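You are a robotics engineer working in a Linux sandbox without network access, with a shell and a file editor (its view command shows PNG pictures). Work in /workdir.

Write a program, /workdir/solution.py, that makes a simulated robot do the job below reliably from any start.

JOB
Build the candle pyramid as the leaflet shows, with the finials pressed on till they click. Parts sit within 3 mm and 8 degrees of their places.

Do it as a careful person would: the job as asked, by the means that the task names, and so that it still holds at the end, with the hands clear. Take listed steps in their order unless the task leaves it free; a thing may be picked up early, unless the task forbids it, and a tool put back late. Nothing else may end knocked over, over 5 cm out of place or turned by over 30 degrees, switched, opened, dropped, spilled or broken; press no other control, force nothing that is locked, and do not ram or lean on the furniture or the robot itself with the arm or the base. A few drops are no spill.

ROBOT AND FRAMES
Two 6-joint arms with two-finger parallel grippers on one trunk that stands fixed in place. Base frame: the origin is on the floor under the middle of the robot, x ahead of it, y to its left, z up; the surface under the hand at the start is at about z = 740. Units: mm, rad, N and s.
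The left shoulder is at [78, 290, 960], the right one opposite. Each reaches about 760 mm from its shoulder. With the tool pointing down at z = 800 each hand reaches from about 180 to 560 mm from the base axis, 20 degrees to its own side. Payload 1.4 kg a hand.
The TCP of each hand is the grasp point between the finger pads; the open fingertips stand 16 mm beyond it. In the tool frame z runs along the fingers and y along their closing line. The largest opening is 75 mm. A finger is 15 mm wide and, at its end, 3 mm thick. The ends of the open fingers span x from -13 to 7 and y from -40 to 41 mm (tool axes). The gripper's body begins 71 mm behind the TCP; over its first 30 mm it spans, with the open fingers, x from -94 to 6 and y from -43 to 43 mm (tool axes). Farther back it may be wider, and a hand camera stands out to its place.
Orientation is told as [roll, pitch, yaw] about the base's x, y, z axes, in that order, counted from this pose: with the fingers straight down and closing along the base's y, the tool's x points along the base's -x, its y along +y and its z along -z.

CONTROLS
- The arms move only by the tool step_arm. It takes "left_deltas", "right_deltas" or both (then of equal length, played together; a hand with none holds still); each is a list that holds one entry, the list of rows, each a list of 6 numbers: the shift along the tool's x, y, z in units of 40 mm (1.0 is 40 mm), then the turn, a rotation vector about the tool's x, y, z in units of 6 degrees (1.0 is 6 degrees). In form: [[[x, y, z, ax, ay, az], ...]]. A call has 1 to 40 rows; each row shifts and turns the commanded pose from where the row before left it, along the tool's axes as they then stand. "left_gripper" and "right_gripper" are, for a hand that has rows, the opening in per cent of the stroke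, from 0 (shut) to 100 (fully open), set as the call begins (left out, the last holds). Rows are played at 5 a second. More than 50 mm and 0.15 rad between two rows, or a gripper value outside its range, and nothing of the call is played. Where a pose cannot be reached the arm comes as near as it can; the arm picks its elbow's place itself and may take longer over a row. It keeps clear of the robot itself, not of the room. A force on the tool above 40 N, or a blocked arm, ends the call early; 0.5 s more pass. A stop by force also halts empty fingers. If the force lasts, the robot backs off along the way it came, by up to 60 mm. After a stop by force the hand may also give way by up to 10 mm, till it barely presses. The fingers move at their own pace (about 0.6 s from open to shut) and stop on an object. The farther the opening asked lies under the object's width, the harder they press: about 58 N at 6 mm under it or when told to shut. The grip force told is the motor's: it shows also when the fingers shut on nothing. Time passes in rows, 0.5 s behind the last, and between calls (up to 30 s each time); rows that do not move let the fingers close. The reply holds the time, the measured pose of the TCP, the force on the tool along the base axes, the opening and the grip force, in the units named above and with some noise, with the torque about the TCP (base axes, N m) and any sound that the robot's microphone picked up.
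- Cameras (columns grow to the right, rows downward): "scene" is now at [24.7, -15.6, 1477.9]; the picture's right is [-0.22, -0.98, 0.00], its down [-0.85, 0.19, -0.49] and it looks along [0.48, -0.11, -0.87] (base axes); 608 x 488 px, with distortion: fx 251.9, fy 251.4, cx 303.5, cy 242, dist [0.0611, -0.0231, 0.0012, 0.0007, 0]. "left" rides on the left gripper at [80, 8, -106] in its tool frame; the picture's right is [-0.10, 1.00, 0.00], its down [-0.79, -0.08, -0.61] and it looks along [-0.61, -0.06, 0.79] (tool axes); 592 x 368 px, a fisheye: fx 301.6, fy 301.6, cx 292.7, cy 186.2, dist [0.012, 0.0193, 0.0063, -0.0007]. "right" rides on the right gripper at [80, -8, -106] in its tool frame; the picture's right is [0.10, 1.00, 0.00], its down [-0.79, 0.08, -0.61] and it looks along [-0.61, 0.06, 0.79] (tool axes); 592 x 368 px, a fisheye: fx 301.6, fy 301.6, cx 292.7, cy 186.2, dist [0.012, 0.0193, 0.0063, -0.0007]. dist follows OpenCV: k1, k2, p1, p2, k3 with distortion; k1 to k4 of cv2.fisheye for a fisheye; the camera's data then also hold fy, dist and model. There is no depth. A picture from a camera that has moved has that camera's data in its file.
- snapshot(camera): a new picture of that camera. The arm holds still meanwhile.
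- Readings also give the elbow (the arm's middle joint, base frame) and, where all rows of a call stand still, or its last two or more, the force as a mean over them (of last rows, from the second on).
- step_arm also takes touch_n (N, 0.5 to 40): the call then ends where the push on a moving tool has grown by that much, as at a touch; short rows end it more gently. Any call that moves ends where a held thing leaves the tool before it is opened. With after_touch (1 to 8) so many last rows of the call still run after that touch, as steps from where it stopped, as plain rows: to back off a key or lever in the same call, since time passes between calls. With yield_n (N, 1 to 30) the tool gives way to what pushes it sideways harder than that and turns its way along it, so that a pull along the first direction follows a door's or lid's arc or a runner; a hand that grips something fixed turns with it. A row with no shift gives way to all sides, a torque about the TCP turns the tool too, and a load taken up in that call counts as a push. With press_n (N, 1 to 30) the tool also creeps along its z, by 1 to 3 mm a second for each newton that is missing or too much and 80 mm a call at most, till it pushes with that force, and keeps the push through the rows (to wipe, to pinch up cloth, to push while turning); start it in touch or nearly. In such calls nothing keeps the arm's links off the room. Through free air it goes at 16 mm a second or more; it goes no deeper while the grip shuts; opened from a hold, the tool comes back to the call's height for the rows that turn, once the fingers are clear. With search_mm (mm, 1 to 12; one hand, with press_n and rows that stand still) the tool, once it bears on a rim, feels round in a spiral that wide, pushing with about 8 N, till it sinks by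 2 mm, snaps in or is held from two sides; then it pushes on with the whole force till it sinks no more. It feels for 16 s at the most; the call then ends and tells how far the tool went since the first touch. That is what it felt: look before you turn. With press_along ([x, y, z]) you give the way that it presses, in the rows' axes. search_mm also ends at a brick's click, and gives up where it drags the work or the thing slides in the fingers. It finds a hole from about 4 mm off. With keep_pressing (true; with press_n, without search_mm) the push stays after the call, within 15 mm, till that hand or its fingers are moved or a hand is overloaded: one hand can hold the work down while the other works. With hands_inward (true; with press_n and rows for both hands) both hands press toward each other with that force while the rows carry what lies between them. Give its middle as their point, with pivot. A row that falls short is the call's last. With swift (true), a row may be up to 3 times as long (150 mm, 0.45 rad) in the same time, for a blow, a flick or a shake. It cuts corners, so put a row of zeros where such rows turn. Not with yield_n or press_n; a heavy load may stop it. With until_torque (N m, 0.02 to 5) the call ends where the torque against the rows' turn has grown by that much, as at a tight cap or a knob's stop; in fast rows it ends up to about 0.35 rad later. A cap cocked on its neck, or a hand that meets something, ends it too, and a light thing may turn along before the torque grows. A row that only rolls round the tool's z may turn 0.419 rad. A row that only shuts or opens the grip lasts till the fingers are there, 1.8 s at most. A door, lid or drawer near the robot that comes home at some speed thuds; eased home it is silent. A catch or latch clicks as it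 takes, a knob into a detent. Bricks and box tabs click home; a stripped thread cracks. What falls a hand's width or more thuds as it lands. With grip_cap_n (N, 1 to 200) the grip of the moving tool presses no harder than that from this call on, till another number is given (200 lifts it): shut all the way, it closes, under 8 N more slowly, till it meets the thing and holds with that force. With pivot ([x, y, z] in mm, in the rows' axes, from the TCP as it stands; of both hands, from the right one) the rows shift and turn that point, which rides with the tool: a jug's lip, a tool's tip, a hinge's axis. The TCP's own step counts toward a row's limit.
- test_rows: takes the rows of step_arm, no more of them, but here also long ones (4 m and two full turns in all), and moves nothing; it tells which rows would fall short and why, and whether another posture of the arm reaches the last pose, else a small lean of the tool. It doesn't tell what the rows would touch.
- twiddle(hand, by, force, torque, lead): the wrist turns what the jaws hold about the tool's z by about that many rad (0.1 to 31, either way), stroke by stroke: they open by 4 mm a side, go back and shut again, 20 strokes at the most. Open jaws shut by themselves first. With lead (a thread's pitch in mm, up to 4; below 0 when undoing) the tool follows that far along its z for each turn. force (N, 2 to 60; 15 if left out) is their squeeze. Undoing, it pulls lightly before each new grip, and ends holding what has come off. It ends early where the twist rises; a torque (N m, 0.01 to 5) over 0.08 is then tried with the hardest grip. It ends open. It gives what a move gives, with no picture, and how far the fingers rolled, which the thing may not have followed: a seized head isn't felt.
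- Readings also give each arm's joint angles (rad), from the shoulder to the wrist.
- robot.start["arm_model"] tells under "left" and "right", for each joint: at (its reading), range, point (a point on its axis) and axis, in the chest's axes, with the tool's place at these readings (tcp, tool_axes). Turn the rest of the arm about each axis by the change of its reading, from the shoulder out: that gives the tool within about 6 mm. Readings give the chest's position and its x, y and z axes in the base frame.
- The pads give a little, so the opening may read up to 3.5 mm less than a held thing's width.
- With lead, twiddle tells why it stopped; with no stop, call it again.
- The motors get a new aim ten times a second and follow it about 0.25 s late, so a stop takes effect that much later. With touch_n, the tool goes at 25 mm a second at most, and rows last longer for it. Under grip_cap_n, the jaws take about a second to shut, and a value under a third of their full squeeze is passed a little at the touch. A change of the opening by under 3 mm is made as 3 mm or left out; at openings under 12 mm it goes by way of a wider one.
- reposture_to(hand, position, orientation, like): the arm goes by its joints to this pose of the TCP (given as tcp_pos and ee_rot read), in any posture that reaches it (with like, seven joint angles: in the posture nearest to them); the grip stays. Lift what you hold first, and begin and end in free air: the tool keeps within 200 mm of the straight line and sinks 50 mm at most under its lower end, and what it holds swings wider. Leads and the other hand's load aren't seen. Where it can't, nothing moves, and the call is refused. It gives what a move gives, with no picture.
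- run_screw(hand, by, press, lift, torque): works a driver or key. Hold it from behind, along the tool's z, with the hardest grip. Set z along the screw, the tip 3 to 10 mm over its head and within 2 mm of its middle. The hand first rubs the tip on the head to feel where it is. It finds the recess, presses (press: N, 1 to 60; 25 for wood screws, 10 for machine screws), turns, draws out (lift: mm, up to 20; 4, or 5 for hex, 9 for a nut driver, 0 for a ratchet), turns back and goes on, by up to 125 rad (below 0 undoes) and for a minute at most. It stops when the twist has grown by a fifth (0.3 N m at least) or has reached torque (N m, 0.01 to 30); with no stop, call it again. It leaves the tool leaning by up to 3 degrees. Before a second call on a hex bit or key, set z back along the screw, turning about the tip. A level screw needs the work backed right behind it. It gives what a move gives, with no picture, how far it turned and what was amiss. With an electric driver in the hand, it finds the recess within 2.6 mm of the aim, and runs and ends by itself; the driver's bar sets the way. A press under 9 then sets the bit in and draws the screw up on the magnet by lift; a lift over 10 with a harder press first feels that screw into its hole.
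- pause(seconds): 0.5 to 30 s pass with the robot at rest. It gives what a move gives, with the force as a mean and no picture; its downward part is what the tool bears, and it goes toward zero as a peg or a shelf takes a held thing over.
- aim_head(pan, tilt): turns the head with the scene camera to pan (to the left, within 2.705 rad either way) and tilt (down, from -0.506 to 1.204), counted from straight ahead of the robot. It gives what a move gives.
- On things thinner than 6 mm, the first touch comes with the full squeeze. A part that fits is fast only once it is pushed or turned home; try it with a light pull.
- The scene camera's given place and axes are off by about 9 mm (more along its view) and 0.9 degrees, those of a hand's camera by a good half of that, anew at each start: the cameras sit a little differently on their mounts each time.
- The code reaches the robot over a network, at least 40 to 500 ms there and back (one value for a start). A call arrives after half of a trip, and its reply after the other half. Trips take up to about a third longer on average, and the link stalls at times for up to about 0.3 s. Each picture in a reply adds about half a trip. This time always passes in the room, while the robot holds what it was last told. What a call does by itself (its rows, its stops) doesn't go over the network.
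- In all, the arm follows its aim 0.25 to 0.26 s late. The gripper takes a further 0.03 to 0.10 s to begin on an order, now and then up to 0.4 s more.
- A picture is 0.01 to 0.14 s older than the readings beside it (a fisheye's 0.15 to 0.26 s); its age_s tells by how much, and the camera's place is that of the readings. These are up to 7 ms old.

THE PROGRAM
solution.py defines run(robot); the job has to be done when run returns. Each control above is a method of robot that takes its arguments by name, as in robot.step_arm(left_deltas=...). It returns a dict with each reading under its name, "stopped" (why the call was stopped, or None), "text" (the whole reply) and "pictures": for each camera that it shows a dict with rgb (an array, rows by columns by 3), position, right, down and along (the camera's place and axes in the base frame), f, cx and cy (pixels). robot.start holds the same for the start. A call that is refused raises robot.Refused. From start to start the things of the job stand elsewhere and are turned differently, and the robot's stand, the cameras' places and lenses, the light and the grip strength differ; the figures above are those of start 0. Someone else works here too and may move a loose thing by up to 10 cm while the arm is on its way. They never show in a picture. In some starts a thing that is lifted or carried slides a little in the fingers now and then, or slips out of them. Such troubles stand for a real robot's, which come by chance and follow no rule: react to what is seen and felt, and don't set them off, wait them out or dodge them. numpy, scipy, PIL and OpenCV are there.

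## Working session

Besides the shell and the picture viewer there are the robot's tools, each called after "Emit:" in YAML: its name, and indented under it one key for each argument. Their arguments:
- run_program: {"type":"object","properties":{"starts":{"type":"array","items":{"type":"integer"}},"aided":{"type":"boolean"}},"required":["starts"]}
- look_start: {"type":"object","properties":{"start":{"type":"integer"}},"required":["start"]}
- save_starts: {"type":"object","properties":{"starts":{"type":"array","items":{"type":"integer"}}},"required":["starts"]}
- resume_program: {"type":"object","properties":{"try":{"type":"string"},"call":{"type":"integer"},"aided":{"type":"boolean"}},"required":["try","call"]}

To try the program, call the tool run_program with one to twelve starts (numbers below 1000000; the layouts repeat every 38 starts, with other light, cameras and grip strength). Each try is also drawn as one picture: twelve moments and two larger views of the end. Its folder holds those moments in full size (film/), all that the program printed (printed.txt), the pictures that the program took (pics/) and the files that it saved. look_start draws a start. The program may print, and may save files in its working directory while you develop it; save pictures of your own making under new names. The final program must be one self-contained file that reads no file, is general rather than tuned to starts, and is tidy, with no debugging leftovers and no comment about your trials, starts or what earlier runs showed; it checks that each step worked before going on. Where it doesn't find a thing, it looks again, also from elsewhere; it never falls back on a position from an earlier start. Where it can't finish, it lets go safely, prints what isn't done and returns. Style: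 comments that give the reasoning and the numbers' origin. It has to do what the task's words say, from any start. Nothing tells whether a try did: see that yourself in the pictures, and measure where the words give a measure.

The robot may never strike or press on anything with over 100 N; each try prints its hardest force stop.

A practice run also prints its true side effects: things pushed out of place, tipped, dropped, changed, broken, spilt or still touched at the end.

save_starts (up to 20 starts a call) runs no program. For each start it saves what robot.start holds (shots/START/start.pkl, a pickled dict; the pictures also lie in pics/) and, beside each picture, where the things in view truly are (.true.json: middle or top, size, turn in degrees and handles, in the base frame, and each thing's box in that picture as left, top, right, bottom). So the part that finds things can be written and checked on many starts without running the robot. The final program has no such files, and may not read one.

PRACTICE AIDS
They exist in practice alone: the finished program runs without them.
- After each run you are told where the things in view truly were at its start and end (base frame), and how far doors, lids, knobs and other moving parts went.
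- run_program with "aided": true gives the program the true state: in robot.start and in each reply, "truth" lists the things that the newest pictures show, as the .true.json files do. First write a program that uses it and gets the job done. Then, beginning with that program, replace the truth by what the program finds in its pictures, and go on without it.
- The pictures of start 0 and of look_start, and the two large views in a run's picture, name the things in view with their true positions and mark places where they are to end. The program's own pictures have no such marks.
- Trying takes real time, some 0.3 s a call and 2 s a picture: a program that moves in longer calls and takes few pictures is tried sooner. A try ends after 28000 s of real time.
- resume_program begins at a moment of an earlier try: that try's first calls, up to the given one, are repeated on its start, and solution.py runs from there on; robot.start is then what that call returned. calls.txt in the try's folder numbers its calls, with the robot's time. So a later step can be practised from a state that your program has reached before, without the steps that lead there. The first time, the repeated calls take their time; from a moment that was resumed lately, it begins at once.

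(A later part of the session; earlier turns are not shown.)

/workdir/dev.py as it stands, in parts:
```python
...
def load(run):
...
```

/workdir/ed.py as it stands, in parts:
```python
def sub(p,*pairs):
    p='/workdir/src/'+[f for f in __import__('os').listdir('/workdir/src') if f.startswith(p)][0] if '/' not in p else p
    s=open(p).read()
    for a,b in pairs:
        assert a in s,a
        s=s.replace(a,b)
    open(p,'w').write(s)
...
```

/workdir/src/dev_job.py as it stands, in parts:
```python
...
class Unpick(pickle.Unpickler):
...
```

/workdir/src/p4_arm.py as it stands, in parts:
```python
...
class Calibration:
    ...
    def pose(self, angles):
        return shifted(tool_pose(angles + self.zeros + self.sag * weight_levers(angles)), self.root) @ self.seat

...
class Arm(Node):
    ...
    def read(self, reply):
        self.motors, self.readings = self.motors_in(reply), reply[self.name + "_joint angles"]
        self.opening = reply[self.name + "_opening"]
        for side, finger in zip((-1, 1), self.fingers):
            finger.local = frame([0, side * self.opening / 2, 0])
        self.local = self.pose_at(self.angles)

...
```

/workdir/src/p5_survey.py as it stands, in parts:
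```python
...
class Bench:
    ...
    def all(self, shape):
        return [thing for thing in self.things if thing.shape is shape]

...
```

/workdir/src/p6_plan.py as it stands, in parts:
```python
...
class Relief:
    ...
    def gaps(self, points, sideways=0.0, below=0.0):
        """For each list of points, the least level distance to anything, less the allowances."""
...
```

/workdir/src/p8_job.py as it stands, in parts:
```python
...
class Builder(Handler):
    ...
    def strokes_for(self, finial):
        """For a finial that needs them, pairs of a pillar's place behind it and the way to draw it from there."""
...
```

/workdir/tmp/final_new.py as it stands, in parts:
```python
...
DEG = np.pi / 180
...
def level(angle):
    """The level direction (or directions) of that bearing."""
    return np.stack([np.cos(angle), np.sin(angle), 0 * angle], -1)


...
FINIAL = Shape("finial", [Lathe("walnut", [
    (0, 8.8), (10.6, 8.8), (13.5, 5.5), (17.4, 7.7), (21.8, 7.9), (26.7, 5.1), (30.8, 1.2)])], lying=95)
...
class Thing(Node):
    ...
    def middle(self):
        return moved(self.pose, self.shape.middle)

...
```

```bash
cd /workdir && cat mk.sh fin.py mall.sh ed.py && cat tmp/e70.py
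```

```text
cat src/p[1-8]*.py src/dev_rec.py src/dev_job.py exp.py > solution.py; python -c "import ast;ast.parse(open('solution.py').read())"
"""Builds the final solution.py: drops #DEV lines; a '#DEV-' guard also dedents its body."""
import glob,ast
out,guard=[],None
for l in ''.join(open(f).read() for f in sorted(glob.glob('/workdir/src/p*.py'))).split('\n'):
    ind=len(l)-len(l.lstrip())
    if guard is not None and l.strip() and ind<=guard: guard=None
    if l.endswith('#DEV-'): guard=ind
    elif not l.endswith('#DEV'): out.append(l[4:] if guard is not None else l)
s='\n'.join(out); ast.parse(s); open('/workdir/solution.py','w').write(s); print(len(out),'lines; longest',max(map(len,out)))
# mall.sh N...
cd /workdir; printf '%s\n' "$@" | xargs -P2 -I{} sh -c 'python mock2.py {} >/dev/null 2>&1'
for n in "$@"; do echo -n "== $n: "; grep "base move" tmp/m$n/log.txt | tail -1 | awk '{$1="";print}' | tr -d '\n'; grep -E "^ *[0-9]+ .*(FETCH|TROUBLE|DONE|CLEAR|station)|^[A-Za-z]*Error" tmp/m$n/log.txt | sed -E 's/^ *[0-9]+ +//; s/FETCH (..)[a-z ]*for \[[^]]*\] cost ([0-9inf]*).*/\1\2/; s/deliver station.*/S/; s/ +/ /g' | tr '\n' ' '; grep CHECKP tmp/m$n/log.txt | tail -1 | grep -o "cpu=.*"; done
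def sub(p,*pairs):
    p='/workdir/src/'+[f for f in __import__('os').listdir('/workdir/src') if f.startswith(p)][0] if '/' not in p else p
    s=open(p).read()
    for a,b in pairs:
        assert a in s,a
        s=s.replace(a,b)
    open(p,'w').write(s)
def swap(p,start,end,new):
    p='/workdir/src/'+[f for f in __import__('os').listdir('/workdir/src') if f.startswith(p)][0]
    s=open(p).read(); a=s.index(start); b=s.index(end,a) if end else len(s)
    open(p,'w').write(s[:a]+new+s[b:])
import sys; sys.path.insert(0,'/workdir')
from ed import *
sub('p5',('''            shots += own
            calibrate(shots)
        for shot in shots:
            self.sight(''','''            shots += own
            calibrate(shots)
        # In the head's one picture a tray can pass for a rack, so the racks are looked for anew in the hands'.
        self.things = [thing for thing in self.things if thing.shape not in (LONG_RACK, WIDE_RACK)]
        for shape in LARGE:
            self.find(shape, [shot.place_view(CALIBRATED) for shot in shots], shape.rests())
        for shot in shots:
            self.sight('''),
('''        calibrate(shots)
        for shot in shots:
            shot.place_view(sigmas(0.7, 0.7, 0.1, 0.1))
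''','''        calibrate(shots)
'''),
('''[self.head_view()] + [shot.view for shot in shots]''','''[self.head_view()] + [shot.place_view(CALIBRATED) for shot in shots]'''),
('''if screen.parent] + self.arm.body()
''','''if screen.parent] + self.arm.body()
        return self.view
'''),
('''                shot.place_view(sigmas(2, 2, 0.3, 0.3))
                self.views.append(self.anchored(shot.view))
''','''                self.views.append(self.anchored(shot.place_view(sigmas(2, 2, 0.3, 0.3))))
'''),
('''sigmas(0.3, 0.3, 0.15, 4)
''','''sigmas(0.3, 0.3, 0.15, 4)
CALIBRATED = sigmas(0.7, 0.7, 0.1, 0.1)     # the place of a picture that the calibration has gone by
'''))

sub('p6',('''    plate = x - PLATE_FRONT, z - PLATE_TOP - 15
''','''    plate = x - PLATE_FRONT, z - PLATE_TOP - 15
'''),
('''    costs[left] += np.where(room < 0, np.inf, (12 - room).clip(0) / 3)
''','''    costs[left] += np.where(room < 0, np.inf, (12 - room).clip(0) / 3)
    # Nor is the edge of the robot's plate measured, which the camera of a forward leaning hand comes near.
    past_edge = moved(poses[left], corners)[..., ::2] - [PLATE_FRONT, PLATE_TOP]
    costs[left] += (22 - np.linalg.norm(past_edge.clip(0), axis=2).min(1)).clip(0) / 4
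'''),
('''    for some in (points[ConvexHull(points).vertices], points[::6], points):
''','''    corners = points[ConvexHull(points).vertices]
    for some in (corners, points[::6], points):
'''))

sub('p7',('''        """Raises if a pressed part has skidded onto the rim or in the fingers. The readings sink then as well.

        It has to be seen to be out, since lifting a candle that is fast would lift the base.''','''        """Raises if a pressed candle has skidded onto the rim or in the fingers. The readings sink then as well.

        It has to be seen to be out, since lifting one that is fast would lift the base.'''))
sub('p8',('''        if seat.mouths and part.shape in (PILLAR, CANDLE):
            self.check_entry''','''        if seat.mouths and part.shape is CANDLE:
            self.check_entry'''))
swap('p8','    def get_to_know(self):','    def find_missing(self):','''    def get_to_know(self):
        """Surveys the bench, and looks again from elsewhere while that fails or a part is missing."""
        for pan in (0, 0.25, -0.25):
            try:
                self.survey(pan)
                if not self.has_kit():
                    self.take_stock()
            except Trouble as trouble:
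                print(f"Trouble: {trouble}.")
                self.things = []
            if self.has_kit():
                return
        if not self.things:
            raise Trouble("the kit cannot be made out")

    def has_kit(self):
        return all(len(self.all(shape)) == count for shape, count in COUNTS.items() if shape is not LEAFLET)

''')
sub('p8',('''        stations = self.stations_for(part.shape, relief)
        for station in stations:
            station.rest = REGRASP * is_tippy(station)
''','''        stations = self.stations_for(part.shape, relief)
        for station in list(stations):
            station.rest = is_tippy(station) * REGRASP * part.shape.height / TREE.height
            if tilt_of(station.pose):
                # The fingertips may reach the bench first. A short drop is better than toppling and rolling away.
                stations.append(Seat(part.shape, None, shifted(station.pose, 6 * UP)))
                stations[-1].rest = 1.5 * REGRASP
'''))
```

```bash
cd /workdir && cat src/p8_job.py | sed -n 1,300p
```

```text
# ---------------------------------------------------------------- the job

# The leaflet's steps after the base: the part, what carries it, where on that its foot goes, and the mouths.
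STEPS = [(TURNTABLE, BASE, [23.2 * UP], [7.8]),
         (TREE, TURNTABLE, TREE_FEET, [7.2]),
         (PILLAR, BASE, PILLAR_FEET, [12]),
         (CANDLE, BASE, CUPS, [10.5]),
         (CROWN, BASE, [130 * UP], [17]),
         (FINIAL, PILLAR, [131 * UP], [8]),
         (SHAFT, CROWN, [-100 * UP], [125, 20]),
         (WHEEL, SHAFT, [148.6 * UP], [13.4])]
TIGHT = CANDLE, FINIAL
REGRASP = 5.0       # the cost of setting a part down and taking it anew
AWKWARD = 7.0       # a grasp that costs more is worth avoiding
HOPELESS = 25.0     # what it counts to have no grasp at all
SURE_REACH = 630.0  # from an arm's root, to a part that lies on the bench
RELEASED, LEANING = sigmas(1, 2.5, 1.5, 1), sigmas(2.5, 2, 10, 1)   # a part let go in its seat, a tree in a cup
EIGHTHS = turn_z(np.arange(0, 360, 45) * DEG)


def seats_on(things, step):
    shape, carrier, feet, mouths = step
    seats = [Seat(shape, thing, frame(foot), mouths) for thing in things if thing.shape is carrier for foot in feet]
    return sorted(seats, key=lambda seat: -seat.place[0])   # far ones first, while the way to them is free


def pyramid_on(base, steps):
    """The base with the seats of all parts that these steps put on it."""
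    things = [base]
    for step in steps:
        things += seats_on(things, step)
    return things


def is_tippy(thing):
    return thing.shape in (TREE, PILLAR, SHAFT) and not tilt_of(thing.pose)


def carried(things, way):
    return [Thing(thing.shape, way @ thing.pose, FIXED) for thing in things]


def swept(parts, base, way):
    """The parts that the base would brush on that move."""
    centres = np.linspace(base.place, moved(way, base.place), 5)[:, :2]
    gaps = [cKDTree(moved(part.pose, part.shape.skin)[:, :2]).query(centres)[0] - BASE.radius for part in parts]
    return [part for part, gap in zip(parts, gaps) if gap.min() < min(gap[0] - 0.5, 11)]


class Builder(Handler):
    site = np.zeros(3)  # where the base was last found to stand well
    ready_for = None    # the number of the step that the bench was last made ready for

    def build(self):
        if not self.things:  #DEV-
            self.get_to_know()
            checkpoint(self, "survey")  #DEV
        for _ in range(40):     # twice the number of parts, since some may have to be set again
            if not self.persist():
                return
        raise Trouble("parts keep coming off")

    def advance(self, thorough):
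        """Sets the next part in the leaflet's order and tells whether there was one. If not, the hands go clear."""
        self.heed_pops()
        for number, step in enumerate(STEPS):
            if self.open_seats(step):
                if any(arm.held and arm.held.shape is not step[0] for arm in self.arms):
                    self.deliver(self.places_aside())
                if thorough and not any(arm.held for arm in self.arms):
                    self.prepare(number)
                for _ in range(8 if thorough and step[0] is PILLAR else 0):
                    if not any(self.rake_in(finial, self.open_seats(step)[0]) for finial in self.loose(FINIAL)):
                        break
                self.fill(self.open_seats(step)[0])
                checkpoint(self, step[0].name)  #DEV
                return True
        self.back_off(True)
        return False

    def heed_pops(self):
        """A finial that was bumped loose looks like the others, so all of them are then pressed again."""
        for arm in self.arms:
            for finial in self.all(FINIAL) if arm.pops else ():
                if finial.foot is not None:
                    finial.hang(None, finial.pose, RELEASED)
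                    finial.foot, finial.clicked, finial.presses = None, False, 1
            arm.pops = 0

    def prepare(self, number):
        if np.linalg.norm(self.one(BASE).place - self.site) > 15:
            self.set_base(number)
        elif number != self.ready_for:
            self.clear_behind(number)
        self.site = self.one(BASE).place
        if number != self.ready_for and STEPS[number][0] in (PILLAR, CANDLE, CROWN):
            # Once the pillars stand, a hand reaches in between them only where the spin nears its limit.
            self.square_turntable(3 if STEPS[number][0] is PILLAR else 5)
        self.ready_for = number

    def get_to_know(self):
        """Surveys the bench, and looks again from elsewhere while that fails or a part is missing."""
        for pan in (0, 0.25, -0.25):
            try:
                self.survey(pan)
                if not self.has_kit():
                    self.take_stock()
            except Trouble as trouble:
                print(f"Trouble: {trouble}.")
                self.things = []
            if self.has_kit():
                return
        if not self.things:
            raise Trouble("the kit cannot be made out")

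    def has_kit(self):
        return all(len(self.all(shape)) == count for shape, count in COUNTS.items() if shape is not LEAFLET)

    def find_missing(self):
        """A tree or a pillar that is found upright in its hole needs no pressing, so it counts as set."""
        known = list(self.things)
        super().find_missing()
        for seat in seats_on(self.things, STEPS[1]) + seats_on(self.things, STEPS[2]):
            for part in self.loose(seat.shape):
                if part not in known and seat.has(part, 2):
                    seat.keep(part)

    def persist(self):
        """Advances by one part, and after trouble tries anew. The last tries leave out what only prepares."""
        for attempt in range(9):
            try:
                return self.advance(attempt < 5)
            except Trouble as trouble:
                print(f"Trouble: {trouble}.")
                note("TROUBLE", trouble); trouble_hook(self)  #DEV
                self.recover(isinstance(trouble, Changed), attempt % 3 == 2)
        raise Trouble("too many tries have failed")

    def recover(self, changed, afresh):
        """Backs off, and takes stock if the bench has changed. To begin afresh, it also empties the hands."""
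        for arm in self.arms:
            if not arm.is_parked():
                self.mishaps.append(arm.pose)
                arm.doubt += np.diag([0.004, 0.004]) ** 2   # a contact may have taught it wrong leads
        for attempt in range(4):
            try:
                self.back_off(afresh and attempt < 2)
            except Trouble as trouble:
                print(f"Trouble: {trouble}.")
                note("TROUBLE2", trouble)  #DEV
                changed = True
                for arm in self.arms:
                    with contextlib.suppress(Trouble):
                        self.draw_back(arm)
            if all(arm.is_parked() for arm in self.arms):
                return self.take_stock() if changed or afresh else None
        raise Trouble("an arm cannot get clear")

    def back_off(self, emptied):
        for arm in sorted(self.arms, key=lambda arm: (arm.held is not None, -arm.opening)):
            if arm.held and arm.held.clicked:
                seats = [seat for step in STEPS if step[0] is arm.held.shape for seat in seats_on(self.things, step)]
                self.finish([arm], min(seats, key=lambda seat: np.linalg.norm(seat.offset(arm.held))))
            if arm.held and emptied and self.best_place(self.places_aside())[0] < np.inf:
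                self.deliver(self.places_aside())
            self.park(arm)

    def places_aside(self):
        """Where the held part can be put down: as it would rest, or failing that, however it sits in the fingers."""
        part, relief = self.arms[0].held or self.arms[1].held, self.relief()
        stations = self.stations_for(part.shape, relief)
        for station in list(stations):
            station.rest = is_tippy(station) * REGRASP * part.shape.height / TREE.height
            if tilt_of(station.pose):
                # The fingertips may reach the bench first. A short drop is better than toppling and rolling away.
                stations.append(Seat(part.shape, None, shifted(station.pose, 6 * UP)))
                stations[-1].rest = 1.5 * REGRASP
        spots = self.free_spots(relief, part.shape.reach + 10)
        for spot, heading, lean in itertools.product(spots, (-45, 0, 45), (0, 30)):
            rotation = attitude(heading * DEG, lean * DEG)
            depth = -(np.r_[FINGER_POINTS, moved(part.local, part.shape.skin)] @ rotation[2]).min()
            stations.append(Seat(part.shape, None, frame(spot + (depth + 2) * UP, rotation) @ part.local))
            stations[-1].rest = HOPELESS
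        return stations

    def open_seats(self, step):
        self.one(step[1])
        return [seat for seat in seats_on(self.things, step)
                if not any(part.parent is seat.parent and seat.has(part, 5) for part in self.all(seat.shape))]

    def loose(self, shape):
        return [part for part in self.all(shape) if part.parent is None]

    def pick_cost(self, part, relief):
        return Holds(self.arms, part, relief).costs.min()

    def set_base(self, number):
        """Slides and turns the base by one of its cups, if need be, so that all seats and all parts can be got at."""
        base = self.one(BASE)
        group = [base] + [thing for thing in self.things if base in thing.chain()[1:]]
        staying = []
        for _ in range(8):  # the cup turns a little in the grip, and parts may have to be moved in between
            parts = [part for shape in (FINIAL, TREE, TURNTABLE, CROWN, WHEEL)
                     for part in self.loose(shape) if part not in staying]
            move = self.plan_base(group, parts, number)
            blocking = swept(parts, base, move[0]) if move else []
            if blocking:
                if not self.move_aside(blocking[0], *carried([base], move[0])):
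                    staying.append(blocking[0])
                continue
            if move:
                self.drag(group, *move)
            if not (self.clear_behind(number) or move):
                return

    def plan_base(self, group, parts, number):
        """The best move for the base, if any is worth while. The parts can be taken out of its way."""
        base = group[0]
        small = sorted((part for part in parts if part.shape.is_small), key=lambda part: -part.middle[0])
        now = {part: self.pick_cost(part, self.relief([part])) for part in parts}
        at_best = {part: np.clip(self.pick_cost(part, self.relief([*group, part])), AWKWARD, 3 * HOPELESS)
                   for part in small}

        def cost(way, limit):
            there, gone = Thing(BASE, way @ base.pose, FIXED), swept(parts, base, way)
            total = sum(2 * REGRASP + now[part] for part in gone)
            for part in small:
                if total < limit and part not in gone and np.linalg.norm(part.middle - there.middle) < 250:
                    then = self.pick_cost(part, self.relief([*group, *gone, part], [there]))
                    total += np.clip(then, at_best[part], 3 * HOPELESS) - at_best[part]
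            return total + self.hardest_seat(there, number, limit - total)

        shifts = [np.zeros(3)] + [length * level(way * DEG)
                                  for length in (20, 40, 60, 85, 115) for way in range(90, 271, 30)]
        cups = [Thing(CUP, frame(cup), FIXED, base) for cup in CUPS]
        return self.plan_slide(group, cups, shifts, range(-42, 43, 14), cost, parts)

    def shift_rack(self, part):
        """Makes room for a part by sliding the long rack, by less than what would count as out of place."""
        for rack in self.all(LONG_RACK):
            riders = [shaft for shaft in self.loose(SHAFT) if stands_in(shaft, rack)]
            home, group = self.homes.setdefault(rack, rack.place), [rack, *riders, *self.all(SLEEVE)]
            shifts = [home - rack.place + length * level(way * DEG) for length in (25, 40) for way in range(0, 360, 45)]
            bars = [Thing(BAR, frame([0, y, 0], turn_z(90 * DEG)), FIXED, rack) for y in (-30, 0, 30)]

            def cost(way, limit):
                return self.pick_cost(part, self.relief([part, *group], carried(group, way)))

            move = self.plan_slide(group, bars, shifts, [0], cost)
            if move:
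                self.drag(group, *move)

    def square_turntable(self, within):
        """Turns the turntable back by one of its trees, to within so many degrees, since any touch spins it."""
        turntable, trees = self.one(TURNTABLE), self.all(TREE)

        def cost(way, limit):
            return HOPELESS * np.allclose(way, np.eye(4))

        for attempt in range(5):
            spin = -wrapped(bearing(turntable.local[:3, 0]), 90 * DEG) / DEG
            note("SPIN", spin)  #DEV
            askew = abs(spin) > within + attempt / 2
            move = askew and self.plan_slide([turntable, *trees], trees, [np.zeros(3)], [spin], cost)
            if not move:
                return
            self.drag([turntable, *trees], *move)

    def plan_slide(self, group, handles, shifts, spins, cost, movable=()):
        """The move of a thing, with what stands in it, that lowers the cost most for the least effort, if one does."""
        thing, fixed, others, whole = group[0], self.relief([*group, *movable]), self.relief(group), self.relief()
        holds = [Holds(self.arms, handle, whole, picking=False) for handle in handles]
        tools = np.reshape([each.tools for each in holds], (-1, 4, 4))
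        openings = np.ravel([each.openings for each in holds])
        moves = [(1 + np.linalg.norm(shift) / 70 + (spin / 35) ** 2, shift, spin * DEG)
                 for shift in shifts for spin in spins]
        least, best = cost(np.eye(4), np.inf), None
        for effort, shift, spin in sorted(moves, key=lambda move: move[0]):
            shares = np.linspace(0, 1, 5)
            ways = frame(thing.place + shares[:, None] * shift, turn_z(shares * spin)) @ frame(-thing.place)
            gaps = fixed.gaps(moved(ways @ thing.pose, thing.shape.skin), below=-1.0)
            if effort + 1.5 > least or gaps.min() < min(gaps[0], 11):
                continue
            total = effort + cost(ways[-1], least - effort)
            if total < least:
                drags = np.stack([each.costs for each in holds], 1).reshape(2, -1)
                for (arm, each), way in itertools.product(zip(self.arms, drags), ways[2::2]):
                    each[each < np.inf] += pose_costs(arm, way @ tools[each < np.inf], others, openings.max())
                if drags.min() < np.inf:
                    which, grasp = np.unravel_index(drags.argmin(), drags.shape)
                    least, best = total, (ways[-1], self.arms[which], tools[grasp], openings[grasp])
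                    note("  base move", thing.shape.name, shift, spin / DEG, total - effort, drags.min())  #DEV
        return best

    def drag(self, group, way, arm, tool, opening):
        thing, slack = group[0], group[0].slack
        aim = self.grasp(arm, thing, tool, opening, opening - PICK_ROOM)
        # The pads have already drawn the thing to the middle between them.
        goal = way @ arm.pose @ frame(moved(inverse(arm.pose), aim[:3, 3]) * [0, 1, 0])
        try:
```

```bash
cd /workdir && cat src/p8_job.py | sed -n 300,560p; cat src/p9_run.py
```

```text
        try:
            arm.glide(goal, 5.0, learn=False)
            if thing.shape is TURNTABLE:    # a millimetre at a tree is two degrees
                arm.settle(goal, arm.place, 0.5)
        finally:
            for each in group:
                if each.parent not in group:
                    each.hang(each.parent, way @ each.pose, each.slack)
            self.release(arm)
        thing.slack = slack * [4, 4, 1, 1, 1, 3]
        self.see([arm], thing)
        thing.slack = slack
        note("  base now", thing.place, bearing(thing.local[:3, 0]) / DEG)  #DEV

    def foresee(self, base, number, without=(), besides=()):
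        """The relief as it will be when the step of that number begins."""
        used = [BASE] + [step[0] for step in STEPS[:number]]
        gone = [thing for thing in self.things if thing.shape in used or thing.foot is not None]
        return self.relief([*without, *gone], [*besides, *pyramid_on(base, STEPS[:number])])

    def hardest_seat(self, base, now, limit):
        """The cost of the hardest seat from this step on, on a base in that place, or any cost over the limit."""
        worst = 0.0
        for number in (3, 5, 1, 2, 6, 7):   # the likeliest to be hard come first
            if number >= now and worst < min(limit, HOPELESS):
                relief = self.foresee(base, number)
                for seat in seats_on(pyramid_on(base, STEPS[:number]), STEPS[number]):
                    if worst < min(limit, HOPELESS):
                        worst = max(worst, seat.find_holds(self.arms, relief).costs.min())
        return min(worst, HOPELESS)

    def clear_behind(self, now):
        """Brings parts of later steps out from where the growing pyramid would shut them in; tells whether it has."""
        base, cleared = self.one(BASE), False
        for number, step in list(enumerate(STEPS))[now + 1:]:
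            for part in self.loose(step[0]):
                cost = self.pick_cost(part, self.foresee(base, number + 1, self.all(step[0])))
                if cost > AWKWARD and self.pick_cost(part, self.relief([part])) < cost - REGRASP:
                    cleared |= self.move_aside(part, base)
        return cleared

    def move_aside(self, part, base):
        """Puts the part where it can be got at when the pyramid has grown on that base; tells whether it could."""
        number = [step[0] for step in STEPS].index(part.shape)
        seat = seats_on(pyramid_on(base, STEPS[:number]), STEPS[number])[-1]
        seat.find_holds(self.arms, self.foresee(base, number))
        stations = self.stations(seat, self.relief([part], pyramid_on(base, STEPS[:number + 1])))
        stations = [station for station in stations if not station.parent]
        note("CLEAR", part.shape.name, part.middle.round())  #DEV
        cost, *pick = self.best_pick([part], stations)
        if cost < np.inf:
            self.lift(self.fetch(*pick))
            self.deliver(stations)
        return bool(cost < np.inf)

    def rake_in(self, finial, seat):
        """Draws a finial nearer that lies beyond the fingers' reach, and tells whether it has.

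        The rake is the foot of a pillar, which then stays in the hand for the next stroke, or for that seat.
        """
        strokes, relief = self.strokes_for(finial), self.relief([finial])
        if strokes and not any(arm.held for arm in self.arms):
            seat.find_holds(self.arms, relief)
            detour = np.min([start.find_holds(self.arms, relief).least + start.rest for start, _ in strokes], 0)
            cost, *pick = self.best_pick(self.loose(PILLAR), [seat], detour)
            note("RAKE pick", cost, detour.min())  #DEV
            if cost < np.inf:
                self.lift(self.fetch(*pick))
        choices = []
        for arm, (start, way) in itertools.product([arm for arm in self.arms if arm.held], strokes):
            tools = start.pose @ SPINS @ inverse(arm.held.local)
            costs = np.max([pose_costs(arm, shifted(tools, share * way), relief, arm.opening, start.lift)
                            for share in (0, 0.5, 1)], 0)
            costs += start.rest + self.unease(tools)
            if costs.min() < np.inf:
                choices.append((costs.min(), arm, Seat(PILLAR, finial, start.local @ SPINS[costs.argmin()]), way))
        if choices:
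            _, arm, start, way = min(choices, key=lambda choice: choice[0])
            note("RAKE", finial.middle, finial.pose[:3, 2], "way", way, "pillar", start.pose[:3, 2], "cost", _, start.rest)  #DEV
            self.place(arm, start)
            arm.glide(shifted(start.tool(arm.held, -2), way), 4.0, learn=False)
            self.things.remove(finial)
            self.back_off(False)
            self.take_stock()
            checkpoint(self, "rake")  #DEV
        return bool(choices)

    def strokes_for(self, finial):
        """For a finial that needs them, pairs of a pillar's place behind it and the way to draw it from there."""
        if any(np.hypot(*(finial.middle - arm.calibration.root)[:2]) < SURE_REACH for arm in self.arms):
            return []
        now, later = self.relief([finial]), self.foresee(self.one(BASE), 6, self.all(FINIAL))
        if self.pick_cost(finial, later) < 2 * AWKWARD:
            return []
        spot, strokes = np.r_[finial.middle[:2], TABLE], []

        def cost_at(goal):
            # It turns as it is pushed, so a goal is the better the more of its turns can be picked up there.
            turns = [Thing(FINIAL, frame(goal, spin) @ FINIAL.rests()[1], FIXED) for spin in EIGHTHS[:4]]
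            return np.mean([min(self.pick_cost(turned, later), HOPELESS) for turned in turns])

        for direction in level(np.arange(100, 261, 20) * DEG):
            lengths = [far for far in (45, 90, 135) if now.gaps(spot + np.outer(range(20, far, 5), direction)) >= 15]
            cost = min([HOPELESS] + [length / 25 + cost_at(spot + length * direction) for length in lengths])
            behind = spot - (FINIAL.reach + 11) * direction + 8 * UP
            for arm, slant in itertools.product(self.arms, (5, 20, 35)) if cost < HOPELESS else ():
                pose = frame(behind, turn_z(bearing(spot - arm.calibration.root)) @ turn_y(-slant * DEG))
                if now.gaps(moved(shifted(pose, np.outer(range(0, 61, 10), direction)), PILLAR.skin)).min() >= 6:
                    strokes.append((Seat(PILLAR, finial, inverse(finial.pose) @ pose), 60 * direction))
                    strokes[-1][0].rest = cost + slant / 15
        return strokes

    def fill(self, seat):
        """Brings a part to the seat, by way of places on the bench if no one grasp will do."""
        for _ in range(5):
            relief, places = self.relief(), [seat]
            stuck = [part for part in self.loose(seat.shape) if seat.has(part, 30)]
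            seat.find_holds(self.arms, self.relief(stuck))
            if stuck and any(arm.held for arm in self.arms):
                self.deliver(self.places_aside())
                continue
            if stuck and seat.shape in TIGHT and seat.aside(stuck[0]) < 4 and tilt_of(stuck[0].pose) < 12 * DEG:
                # It has found its way in. Lifting a finial from here could pull its pillar out.
                if self.finish([self.fetch(*self.best_pick(stuck, places)[1:])], seat):
                    return
                continue
            if not any(arm.held for arm in self.arms):
                parts = stuck or self.loose(seat.shape)
                if parts and all(self.pick_cost(part, self.relief([part])) > 2 * AWKWARD for part in parts):
                    self.shift_rack(parts[0])
                    relief = self.relief()
                cost, *pick = self.best_pick(parts, places)
                if cost > seat.holds.costs.min() + REGRASP + 4:
                    places += self.stations(seat, self.relief(parts) if len(parts) == 1 else relief)
                    cost, *pick = self.best_pick(parts, places)
                note("FETCH", seat.shape.name, "for", seat.place, "cost", cost)  #DEV
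                self.lift(self.fetch(*pick))
            if len(places) == 1 and self.best_place(places)[0] > seat.holds.costs.min() + 3 * REGRASP:
                places += self.stations(seat, relief)
            if self.deliver(places):
                return
        raise Trouble(f"the {seat.shape.name} does not come to sit")

    def stations(self, seat, relief):
        """Free places on the bench, each with the cost of getting a part from there to the seat."""
        stations = self.stations_for(seat.shape, relief)
        if seat.shape is TREE:
            # A hand that has taken a lying tree meets the bench before the tree is upright. But a
            # candle cup takes the tree's foot at a slant, and there it can be taken anew.
            stations += [Seat(TREE, self.one(BASE), frame(cup + 10 * UP, spin @ turn_y(20 * DEG)) @ frame(-5 * UP))
                         for cup in CUPS for spin in EIGHTHS]
        for station in stations:
            station.find_holds(self.arms, relief)
        for _ in range(3):
            onward = np.min([place.holds.least + place.rest for place in [seat] + stations], 0)
            for station in stations:
                station.rest = REGRASP * (1 + 3 * is_tippy(station)) + (station.holds.costs + onward).min()
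        return stations

    def stations_for(self, shape, relief):
        stations = []
        for rest in shape.rests():
            radius = shape.reach if tilt_of(rest) else min(shape.reach, shape.radius + 20)
            spins = EIGHTHS if tilt_of(rest) else EIGHTHS[:1 + GRASPS[shape].keyed]
            for spot in self.free_spots(relief, radius + 10):
                stations += [Seat(shape, None, frame(spot, spin) @ rest) for spin in spins]
        return stations

    def free_spots(self, relief, radius):
        """The roomiest spots within easy reach of the left arm, of the right one and of both."""
        heights = relief.layers[0][tuple(np.moveaxis(GRID[..., :2] - relief.CORNER, -1, 0).astype(int))]
        bench = ndimage.binary_fill_holes(ndimage.binary_closing(self.bare, iterations=3))
        inside, room, headroom = (GRID_STEP * ndimage.distance_transform_edt(free)
                                  for free in (bench, heights == 0, heights < 60))
        room = np.minimum(room, inside + 0.6 * max(radius - 50, 0))     # a large part may overhang the bench a little
        merits = np.where(room > radius, room.clip(None, radius + 35) + 0.3 * headroom.clip(None, 160), -np.inf)
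        reaches = np.linalg.norm([(GRID - arm.calibration.root)[..., :2] for arm in self.arms], axis=-1)
        stretch, spots = np.abs(reaches - reaches.clip(350, 430)), []   # in that ring a hand can lean most freely
        for penalty in [np.maximum(*stretch), *stretch] * 2:
            if merits.max() > -np.inf:
                spots.append(GRID.reshape(-1, 3)[np.argmax(merits - 0.5 * penalty)])
                merits[np.linalg.norm(GRID - spots[-1], axis=2) < 80] = -np.inf
        return spots

    def best_pick(self, parts, places, detour=0.0):
        """The cheapest way to take one of the parts to one of the places."""
        picks = [(np.inf, None, None, None)]
        onward = detour + np.min([place.holds.least + place.rest for place in places] or [np.inf], 0)
        for part in parts:
            holds = Holds(self.arms, part, self.relief([part]))
            costs = holds.costs + onward + self.unease(holds.tools)
            picks.append((costs.min(), part, holds, np.unravel_index(costs.argmin(), costs.shape)))
        return min(picks, key=lambda pick: pick[0])

    def fetch(self, part, holds, choice):
        if part is None:
            raise Trouble("no part for this step can be got at")
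        arm = self.arms[choice[0]]
        note("  pick", part.middle, "tilt %.0f" % (tilt_of(part.pose) / DEG), arm.name, holds.costs[choice], holds.tools[choice[1:]][:3, 2])  #DEV
        self.grasp(arm, part, holds.tools[choice[1:]], holds.openings[choice[1:]], GRASPS[part.shape].widths[choice[1]])
        self.take(arm, part, GRASPS[part.shape].crossings[choice[1]])
        return arm

    def best_place(self, places):
        """The cheapest of the places for the part as it sits in the hand, with the spin to give it there."""
        arm, relief, choices = self.arms[self.arms[0].held is None], self.relief(), [(np.inf, None, None, None)]
        for place in places:
            spins = SPINS[::9] if GRASPS[place.shape].keyed else SPINS
            tools = place.pose @ spins @ inverse(arm.held.local)
            costs = np.minimum(*(pose_costs(arm, tools, relief, arm.opening + 2 + RELEASE_ROOM, place.lift, reserve)
                                 + 4 * (1 - reserve) for reserve in (0, 1)))
            costs += place.rest + self.unease(tools) + slant_costs(tools)
            choices.append((costs.min(), arm, place, spins[costs.argmin()]))
        return min(choices, key=lambda choice: choice[0])

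    def deliver(self, places):
        """Puts the held part down in the best of the places; tells whether it now sits in the pyramid."""
        cost, arm, seat, spin = self.best_place(places)
        if np.isinf(cost):
            raise Trouble("there is no place for the part as it is held")
        note("  deliver", "SEAT" if seat.mouths else "station", seat.middle, cost - seat.rest, (seat.pose @ spin @ inverse(arm.held.local))[:3, 2])  #DEV
        seat = Seat(seat.shape, seat.parent, seat.local @ spin, seat.mouths)
        return self.finish(self.place(arm, seat), seat)

    def finish(self, arms, seat):
        """Presses the held part home if it is a tight one, lets go of it and looks whether it sits."""
        arm, part = arms[0], arms[0].held
        home = not seat.mouths or part.shape not in TIGHT or part.clicked or self.press(arm, seat)
        if seat.mouths and part.shape is CANDLE:
            self.check_entry(arms, seat)
        part.hang(None, seat.pose, RELEASED if seat.mouths else LEANING if seat.parent else STANDING)
        try:
            self.release(arm)
        finally:
            if part.clicked:
                seat.keep(part)
        if seat.parent:
            self.see(arms, part, self.landmarks(seat))
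            note("RESULT", part.middle - seat.middle, tilt_of(part.pose) / DEG)  #DEV
            within = 2.5 if home else 1.2
            if part.shape is FINIAL:
                # It counts by its click, short of which it stands over 1 mm proud. If it is lower
                # and a second press makes no sound either, its click has gone unheard.
                within = 0.8 * (part.presses > 1 and not home)
            if seat.mouths and seat.has(part, within):
                seat.keep(part)
            if part.parent:
                print(f"A {part.shape.name} has {'clicked on' if part.clicked else 'been seen in its place'}.")
            if part.shape in (PILLAR, CANDLE):
                self.find_spin()
            if self.fallen(0.65 * GOOD):
                raise Changed("a part of the pyramid does not show")
        self.park(self.other(arm))
        return part.parent is not None


def run(robot):
    """Builds the pyramid. If that fails, it puts down what it holds, parks the arms and says what is missing."""
    builder = Builder(robot)
    try:
        builder.build()
        print("The pyramid is built.")
    except (Trouble, robot.Refused) as trouble:
        print(f"Giving up: {trouble}.")
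        for _ in range(3):
            with contextlib.suppress(Trouble, robot.Refused):
                builder.back_off(True)
        for shape, *_ in STEPS:
            missing = COUNTS[shape] - sum(part.foot is not None for part in builder.all(shape))
            if missing:
                print(f"Not done: {missing} x {shape.name}.")
```

```bash
cd /workdir && cat > tmp/e71.py <<'E'
import sys; sys.path.insert(0,'/workdir')
from ed import *
sub('p8',('''        for direction in level(np.arange(100, 261, 20) * DEG):
            lengths = [far for far in (45, 90, 135) if now.gaps(spot + np.outer(range(20, far, 5), direction)) >= 15]
''','''        for direction in level(np.arange(100, 261, 10) * DEG):
            lengths = [far for far in range(45, 181, 45)
                       if now.gaps(spot + np.outer(range(20, far, 5), direction)) >= 15]
'''))
E
python tmp/e71.py && bash mk.sh && cat st.py && cat > tmp/t71.py <<'E'
exec(open('/workdir/st.py').read())
import time
b=Unpick(open('/workdir/runs/rf2025/state379.pkl','rb')).load()
for f in b.all(FINIAL):
    t=time.time(); s=b.strokes_for(f)
    print(f.middle.round(), len(s), round(time.time()-t,1))
    for st,w in s[:40]: print('   ',round(np.degrees(np.arctan2(w[1],w[0]))%360), round(st.rest,1), st.pose[:3,2].round(2))
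print([(t.shape.name,t.middle.round()[:2].tolist()) for t in b.things])
E
python tmp/t71.py
```

```text
"""state(run, call): the last checkpoint before that call, with arms set to the readings at that call."""
import os; os.environ['OMP_NUM_THREADS']='1'; os.environ['OPENBLAS_NUM_THREADS']='1'
import sys,pickle,glob,json
os.makedirs('/workdir/tmp/w',exist_ok=True); os.chdir('/workdir/tmp/w')
exec(compile(open('/workdir/solution.py').read(),'/workdir/solution.py','exec'))
src=open('/workdir/d2.py').read(); exec(src[src.index('def rec('):src.index('class Replay')]); exec(src[src.index('def overlay('):src.index('KIND=')])
_C={}
def state(run,call):
    if run not in _C: _C[run]=rec(run)
    d,L=_C[run]; n=max(k for k in(int(f.split('state')[-1][:-4]) for f in glob.glob(d+'/state*.pkl')) if k<=call)
    b=Unpick(open(f'{d}/state{n}.pkl','rb')).load(); setto(b,L,call); return b,L
def setto(b,L,call):
    for a in b.arms: a.trim=np.eye(4); a.read(next(r for _,_,r in L[call::-1] if a.name+'_joint angles' in r))
def truth(L,call,word):
    return [(t['centre'],t['tilt']) for t in next(r['truth'] for _,_,r in L[call::-1] if r.get('truth')) if word in t['name']]
def pics(run,calls,crop=None,w=750):
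    d,L=_C.get(run) or rec(run); ims=[]
    for c in calls:
        c=next(i for i in range(c,len(L)) if L[i][0]=='snapshot'); cam=L[c][1]['camera']; im=cv2.imread(L[c][2]['pictures'][cam]['file'])
        im=(np.clip((im/255.)**.75*1.15,0,1)*255).astype(np.uint8); im=im if cam=='scene' else im[::-1,::-1]
        im=cv2.resize(im,(w,w*368//592),interpolation=cv2.INTER_CUBIC); cv2.putText(im,'%d %s'%(c,cam),(5,18),0,.6,(0,255,255),2); ims.append(im)
    ims+=[0*ims[0]]*(len(ims)%2*(len(ims)>1)); cv2.imwrite('/workdir/tmp/a.png',np.vstack([np.hstack(ims[k:k+2]) for k in range(0,len(ims),2)]))
import re
def commanded(L,a):
    """call -> joint aims of its rows, by adding up the rows"""
    P=tool_pose(a.motors_in(L[0][2])); out={}
    for i,(n,k,r) in enumerate(L):
        if a.name+'_deltas' not in k: continue
        m=re.search(r'row (\d+):[^)]*short by ([\d.]+) mm and ([\d.]+) rad',r['text']); out[i]=[]
        for j,row in enumerate(k[a.name+'_deltas'][0]):
            row=np.array(row)*np.repeat([40,6*DEG],3)
            if m and j+1==int(m[1]): P=P@twist(row*(1-float(m[2])/np.linalg.norm(row[:3]))); out[i]+=[tool_angles(P)]*2; break
            P=P@twist(row); out[i].append(tool_angles(P))
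        if r['stopped']: P=tool_pose(a.motors_in(r))
    return out
def replay_look(b,run,call,subjects,arms):
    d,L=_C[run]; setto(b,L,call)
    if not hasattr(b,'casts'): b.casts=old_casts(d+'/x')
    def picture(cam):
        c=next(i for i in range(call,0,-1) if L[i][0]=='snapshot' and L[i][1]['camera']==cam)
        return dict(with_rgb(d,L[c][2])['pictures'][cam],bench=b.casts[cam])
    b.picture=picture; return b.look(arms,subjects)
[740. -69. 748.] 24 5.3
    100 22.8 [-0.08  0.04  1.  ]
    100 23.8 [-0.3   0.16  0.94]
    100 24.8 [-0.5   0.27  0.82]
    100 22.8 [-0.08 -0.03  1.  ]
    100 23.8 [-0.32 -0.11  0.94]
    100 24.8 [-0.54 -0.18  0.82]
    110 14.6 [-0.08  0.04  1.  ]
    110 15.6 [-0.3   0.16  0.94]
    110 16.6 [-0.5   0.27  0.82]
    110 14.6 [-0.08 -0.03  1.  ]
    110 15.6 [-0.32 -0.11  0.94]
    110 16.6 [-0.54 -0.18  0.82]
    120 17.5 [-0.08  0.04  1.  ]
    120 18.5 [-0.3   0.16  0.94]
    120 19.5 [-0.5   0.27  0.82]
    120 17.5 [-0.08 -0.03  1.  ]
    120 18.5 [-0.32 -0.11  0.94]
    120 19.5 [-0.54 -0.18  0.82]
    210 11.0 [-0.08  0.04  1.  ]
    210 12.0 [-0.3   0.16  0.94]
    210 13.0 [-0.5   0.27  0.82]
    210 11.0 [-0.08 -0.03  1.  ]
    210 12.0 [-0.32 -0.11  0.94]
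    210 13.0 [-0.54 -0.18  0.82]
[ 535. -132.  748.] 0 0.0
[ 398. -237.  748.] 0 0.0
[ 467. -161.  748.] 0 0.0
[('crown', [688.0, -203.0]), ('vane wheel', [651.0, 227.0]), ('long rack', [402.0, -40.0]), ('wide rack', [418.0, 230.0]), ('leaflet', [845.0, -7.0]), ('candle', [383.0, 299.0]), ('candle', [400.0, 155.0]), ('candle', [395.0, 203.0]), ('candle', [389.0, 251.0]), ('pillar', [454.0, 162.0]), ('pillar', [437.0, 304.0]), ('pillar', [449.0, 209.0]), ('pillar', [443.0, 257.0]), ('fan shaft', [403.0, -135.0]), ('sleeve', [402.0, -134.0]), ('finial', [740.0, -69.0]), ('finial', [535.0, -132.0]), ('finial', [398.0, -237.0]), ('finial', [467.0, -161.0]), ('base', [567.0, -18.0]), ('turntable', [566.0, -18.0]), ('tree', [589.0, 3.0]), ('tree', [587.0, -40.0]), ('tree', [546.0, 4.0]), ('tree', [545.0, -38.0])]
```

```bash
cd /workdir && nproc && cat rf.py && (timeout 500 python rf.py 055_start2037 62 > tmp/rf2037.out 2>&1 &  timeout 500 python rf.py 055_start2015 58 > tmp/rf2015.out 2>&1; wait); tail -5 tmp/rf2037.out; tail -30 runs/rf2037/log.txt | cut -c1-200
```

```text
2
"""Replays an unrecorded run from its pictures: a mock arm between them, the pictures' poses at them. usage: rf.py RUN STOP_PIC [script]"""
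import os; os.environ['OMP_NUM_THREADS']='1'; os.environ['OPENBLAS_NUM_THREADS']='1'
import sys,pickle,glob,shutil,json
RUN,STOP=sys.argv[1],int(sys.argv[2]); OUT='/workdir/runs/rf'+RUN.split('start')[1]; shutil.rmtree(OUT,ignore_errors=True); os.makedirs(OUT); os.chdir(OUT)
SRC=os.environ.get('SRC','/workdir/solution.py'); exec(compile(open(SRC).read(),SRC,'exec'))
class End(BaseException): pass
FILES=sorted(glob.glob(f'/workdir/runs/{RUN}/pics/*.png'),key=lambda f:int(f.split('/')[-1].split('_')[0]))
def pic(f):
    p=json.load(open(f[:-4]+'.json')); p['rgb']=cv2.imread(f)[...,::-1].copy(); return p
def cam_pose(p): return frame(p['position'],Rotation.from_matrix(np.transpose([p['right'],p['down'],p['along']])).as_matrix())
class Mock:
    pushing=False; n=0; time=0; truth=None
    class Refused(Exception): pass
    def __init__(s):
        s.start=st=pickle.load(open('/workdir/shots/0/start.pkl','rb')); s.mounts={}; s.q={}
        for h,f in(('left',1),('right',-1)):
            s.mounts[h]=inverse(shifted(tool_pose(Arm(s,h).motors),[60,300*f,960]))@cam_pose(st['pictures'][h])
        pics={f.split('_')[-1][:-4]:pic(f) for f in FILES[:3]}; s.k=3
        s.q={h:s.angles(h,pics[h]) for h in s.mounts}; s.P={h:tool_pose(q) for h,q in s.q.items()}; s.o={h:75. for h in s.q}; s.w=18
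        s.start=dict(s.rep(),pictures=pics)
    def angles(s,h,p): return tool_angles(shifted(cam_pose(p)@inverse(s.mounts[h]),-np.array([60,300 if h=='left' else -300,960])))
    def rep(s):
        r=dict(text='',heard='snap' if s.pushing else None,stopped=None,time_s=0,pictures={})
        for h,f in(('left',-1),('right',1)):
            q=s.q[h]; P=tool_pose(q); r[h+'_tcp_pos']=P[:3,3]+[60,-300*f,960]; r[h+'_ee_rot']=Rotation.from_matrix(P[:3,:3]@attitude(0,0)).as_euler('xyz')
            r[h+'_joint angles']=[f*q[0],q[1],0,q[2],q[3],f*q[4]+np.pi/2,f*q[5]]; r[h+'_opening']=s.o[h]
        return r
    def step_arm(s,**k):
        F=np.array([0.0135, 0.024, 0.018, 0.024, 0.022, 0.017])
        for h in s.q:
            if h+'_gripper' in k: s.o[h]=k[h+'_gripper']*.75 or s.w-1.5
            for row in k.get(h+'_deltas',[[]])[0]:
                s.P[h]=s.P[h]@twist(np.array(row)*np.repeat([40,6*DEG],3)); a=tool_angles(s.P[h]); s.q[h]=np.clip(s.q[h],a-F,a+F)
        return s.rep()
    def pause(s,**k): return s.rep()
    aim_head=reposture_to=pause
    def snapshot(s,camera):
        f=FILES[s.k]; s.k+=1; s.n=int(f.split('/')[-1].split('_')[0])
        if s.n>STOP: raise End
        if not f.endswith(camera+'.png'): note('DIVERGED',camera,f); print('diverged at',f); raise End
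        p=pic(f)
        if camera!='scene':
            q=s.angles(camera,p); d=np.linalg.norm((tool_pose(q)-tool_pose(s.q[camera]))[:3,3]); s.q[camera]=q; b.arms[camera=='right'].read(s.rep())
            if d>15: note('   JUMP',camera,d)
        return dict(pictures={camera:p})
CLOCK[0]=M=Mock(); b=Builder(M); _grasp=Handler.grasp
def grasp(s,arm,part,tool,opening,width): M.w=width; return _grasp(s,arm,part,tool,opening,width)
Handler.grasp=grasp
def checkpoint(b,label=''):
    v,b.views,r=b.views,[],b.robot; b.robot=b.arms[0].robot=b.arms[1].robot=None
    with open('state%d.pkl'%M.n,'wb') as f: Pick(f).dump(b)
    b.views=v; b.robot=b.arms[0].robot=b.arms[1].robot=r; note('CHECKPOINT',label)
def trouble_hook(b): pass
def go(f=None):
    try: (f or b.build)()
    except End: pass
if len(sys.argv)>3: exec(open('/workdir/'+sys.argv[3]).read())
else: go()
diverged at /workdir/runs/055_start2037/pics/062_scene.png
   0   pin left [0. 0. 0. 0. 0. 0.] None
   0   pin right [0. 0. 0. 0. 0. 0.] None
   8   find base 0.70/0.76@[586, 63, 755] 0.19/0.41@[260, -176, 756]
   8   find crown 0.73/0.88@[640, -131, 752] 0.15/0.37@[412, 256, 752]
   8   find vane wheel 0.90/0.71@[614, 271, 763] 0.26/0.30@[392, 512, 763]
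   8   find turntable 0.80/0.88@[472, -179, 753] 0.24/0.52@[632, -348, 753]
   8   find long rack 0.95/0.83@[399, 13, 752] 0.46/0.49@[671, 575, 753]
   8   find wide rack 0.64/0.60@[706, 501, 753] 0.64/0.59@[426, 294, 752]
  58   find long rack 0.91/0.78@[405, 7, 752] 0.89/0.66@[405, 8, 752]
  58   find wide rack 0.80/0.51@[432, 293, 753] 0.51/0.42@[723, 491, 753]
  61   find leaflet 0.73/0.00@[839, 83, 877] 0.73/0.00@[839, 83, 877]
  61   find candle 0.95/0.00@[422, 368, 777] 0.92/0.00@[411, 322, 777] 0.90/0.00@[401, 275, 777] 0.89/0.00@[390, 228, 777] 0.13/0.00@[474, 356, 777]
  61   find pillar 0.77/0.00@[454, 262, 822] 0.77/0.00@[443, 216, 822] 0.68/0.00@[475, 356, 822] 0.67/0.00@[464, 309, 822] 0.29/0.00@[400, 275, 823]
  61   find fan shaft 0.65/0.00@[405, -87, 825] 0.09/0.00@[405, 102, 825]
  61   find tree 0.75/0.67@[355, 19, 767] 0.72/0.68@[350, 105, 767] 0.73/0.62@[502, -111, 767] 0.64/0.60@[596, -247, 767]
  61   find finial 0.86/0.81@[532, -62, 748] 0.82/0.80@[473, 40, 748] 0.85/0.75@[415, -157, 748] 0.87/0.73@[364, -151, 748] 0.55/0.45@[521, 560, 748]
  61 CHECKPOINT survey
  61   base move base [-34.64  20.     0.  ] 28.00 18.04 4.25
  61   base move base [-40.   0.   0.] 28.00 17.72 4.25
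  61   base move base [-73.61  42.5    0.  ] 14.00 17.34 4.75
  61   base move base [0. 0. 0.] -42.00 10.15 4.52
  61   base move base [0. 0. 0.] 42.00 3.87 4.34
  61   base move base [ 0. 20.  0.] 42.00 3.26 4.33
  61     settle 2 [-0.59  0.42  0.63] [-0.02 -0.04 -0.12]
  62 DIVERGED left /workdir/runs/055_start2037/pics/062_scene.png
```

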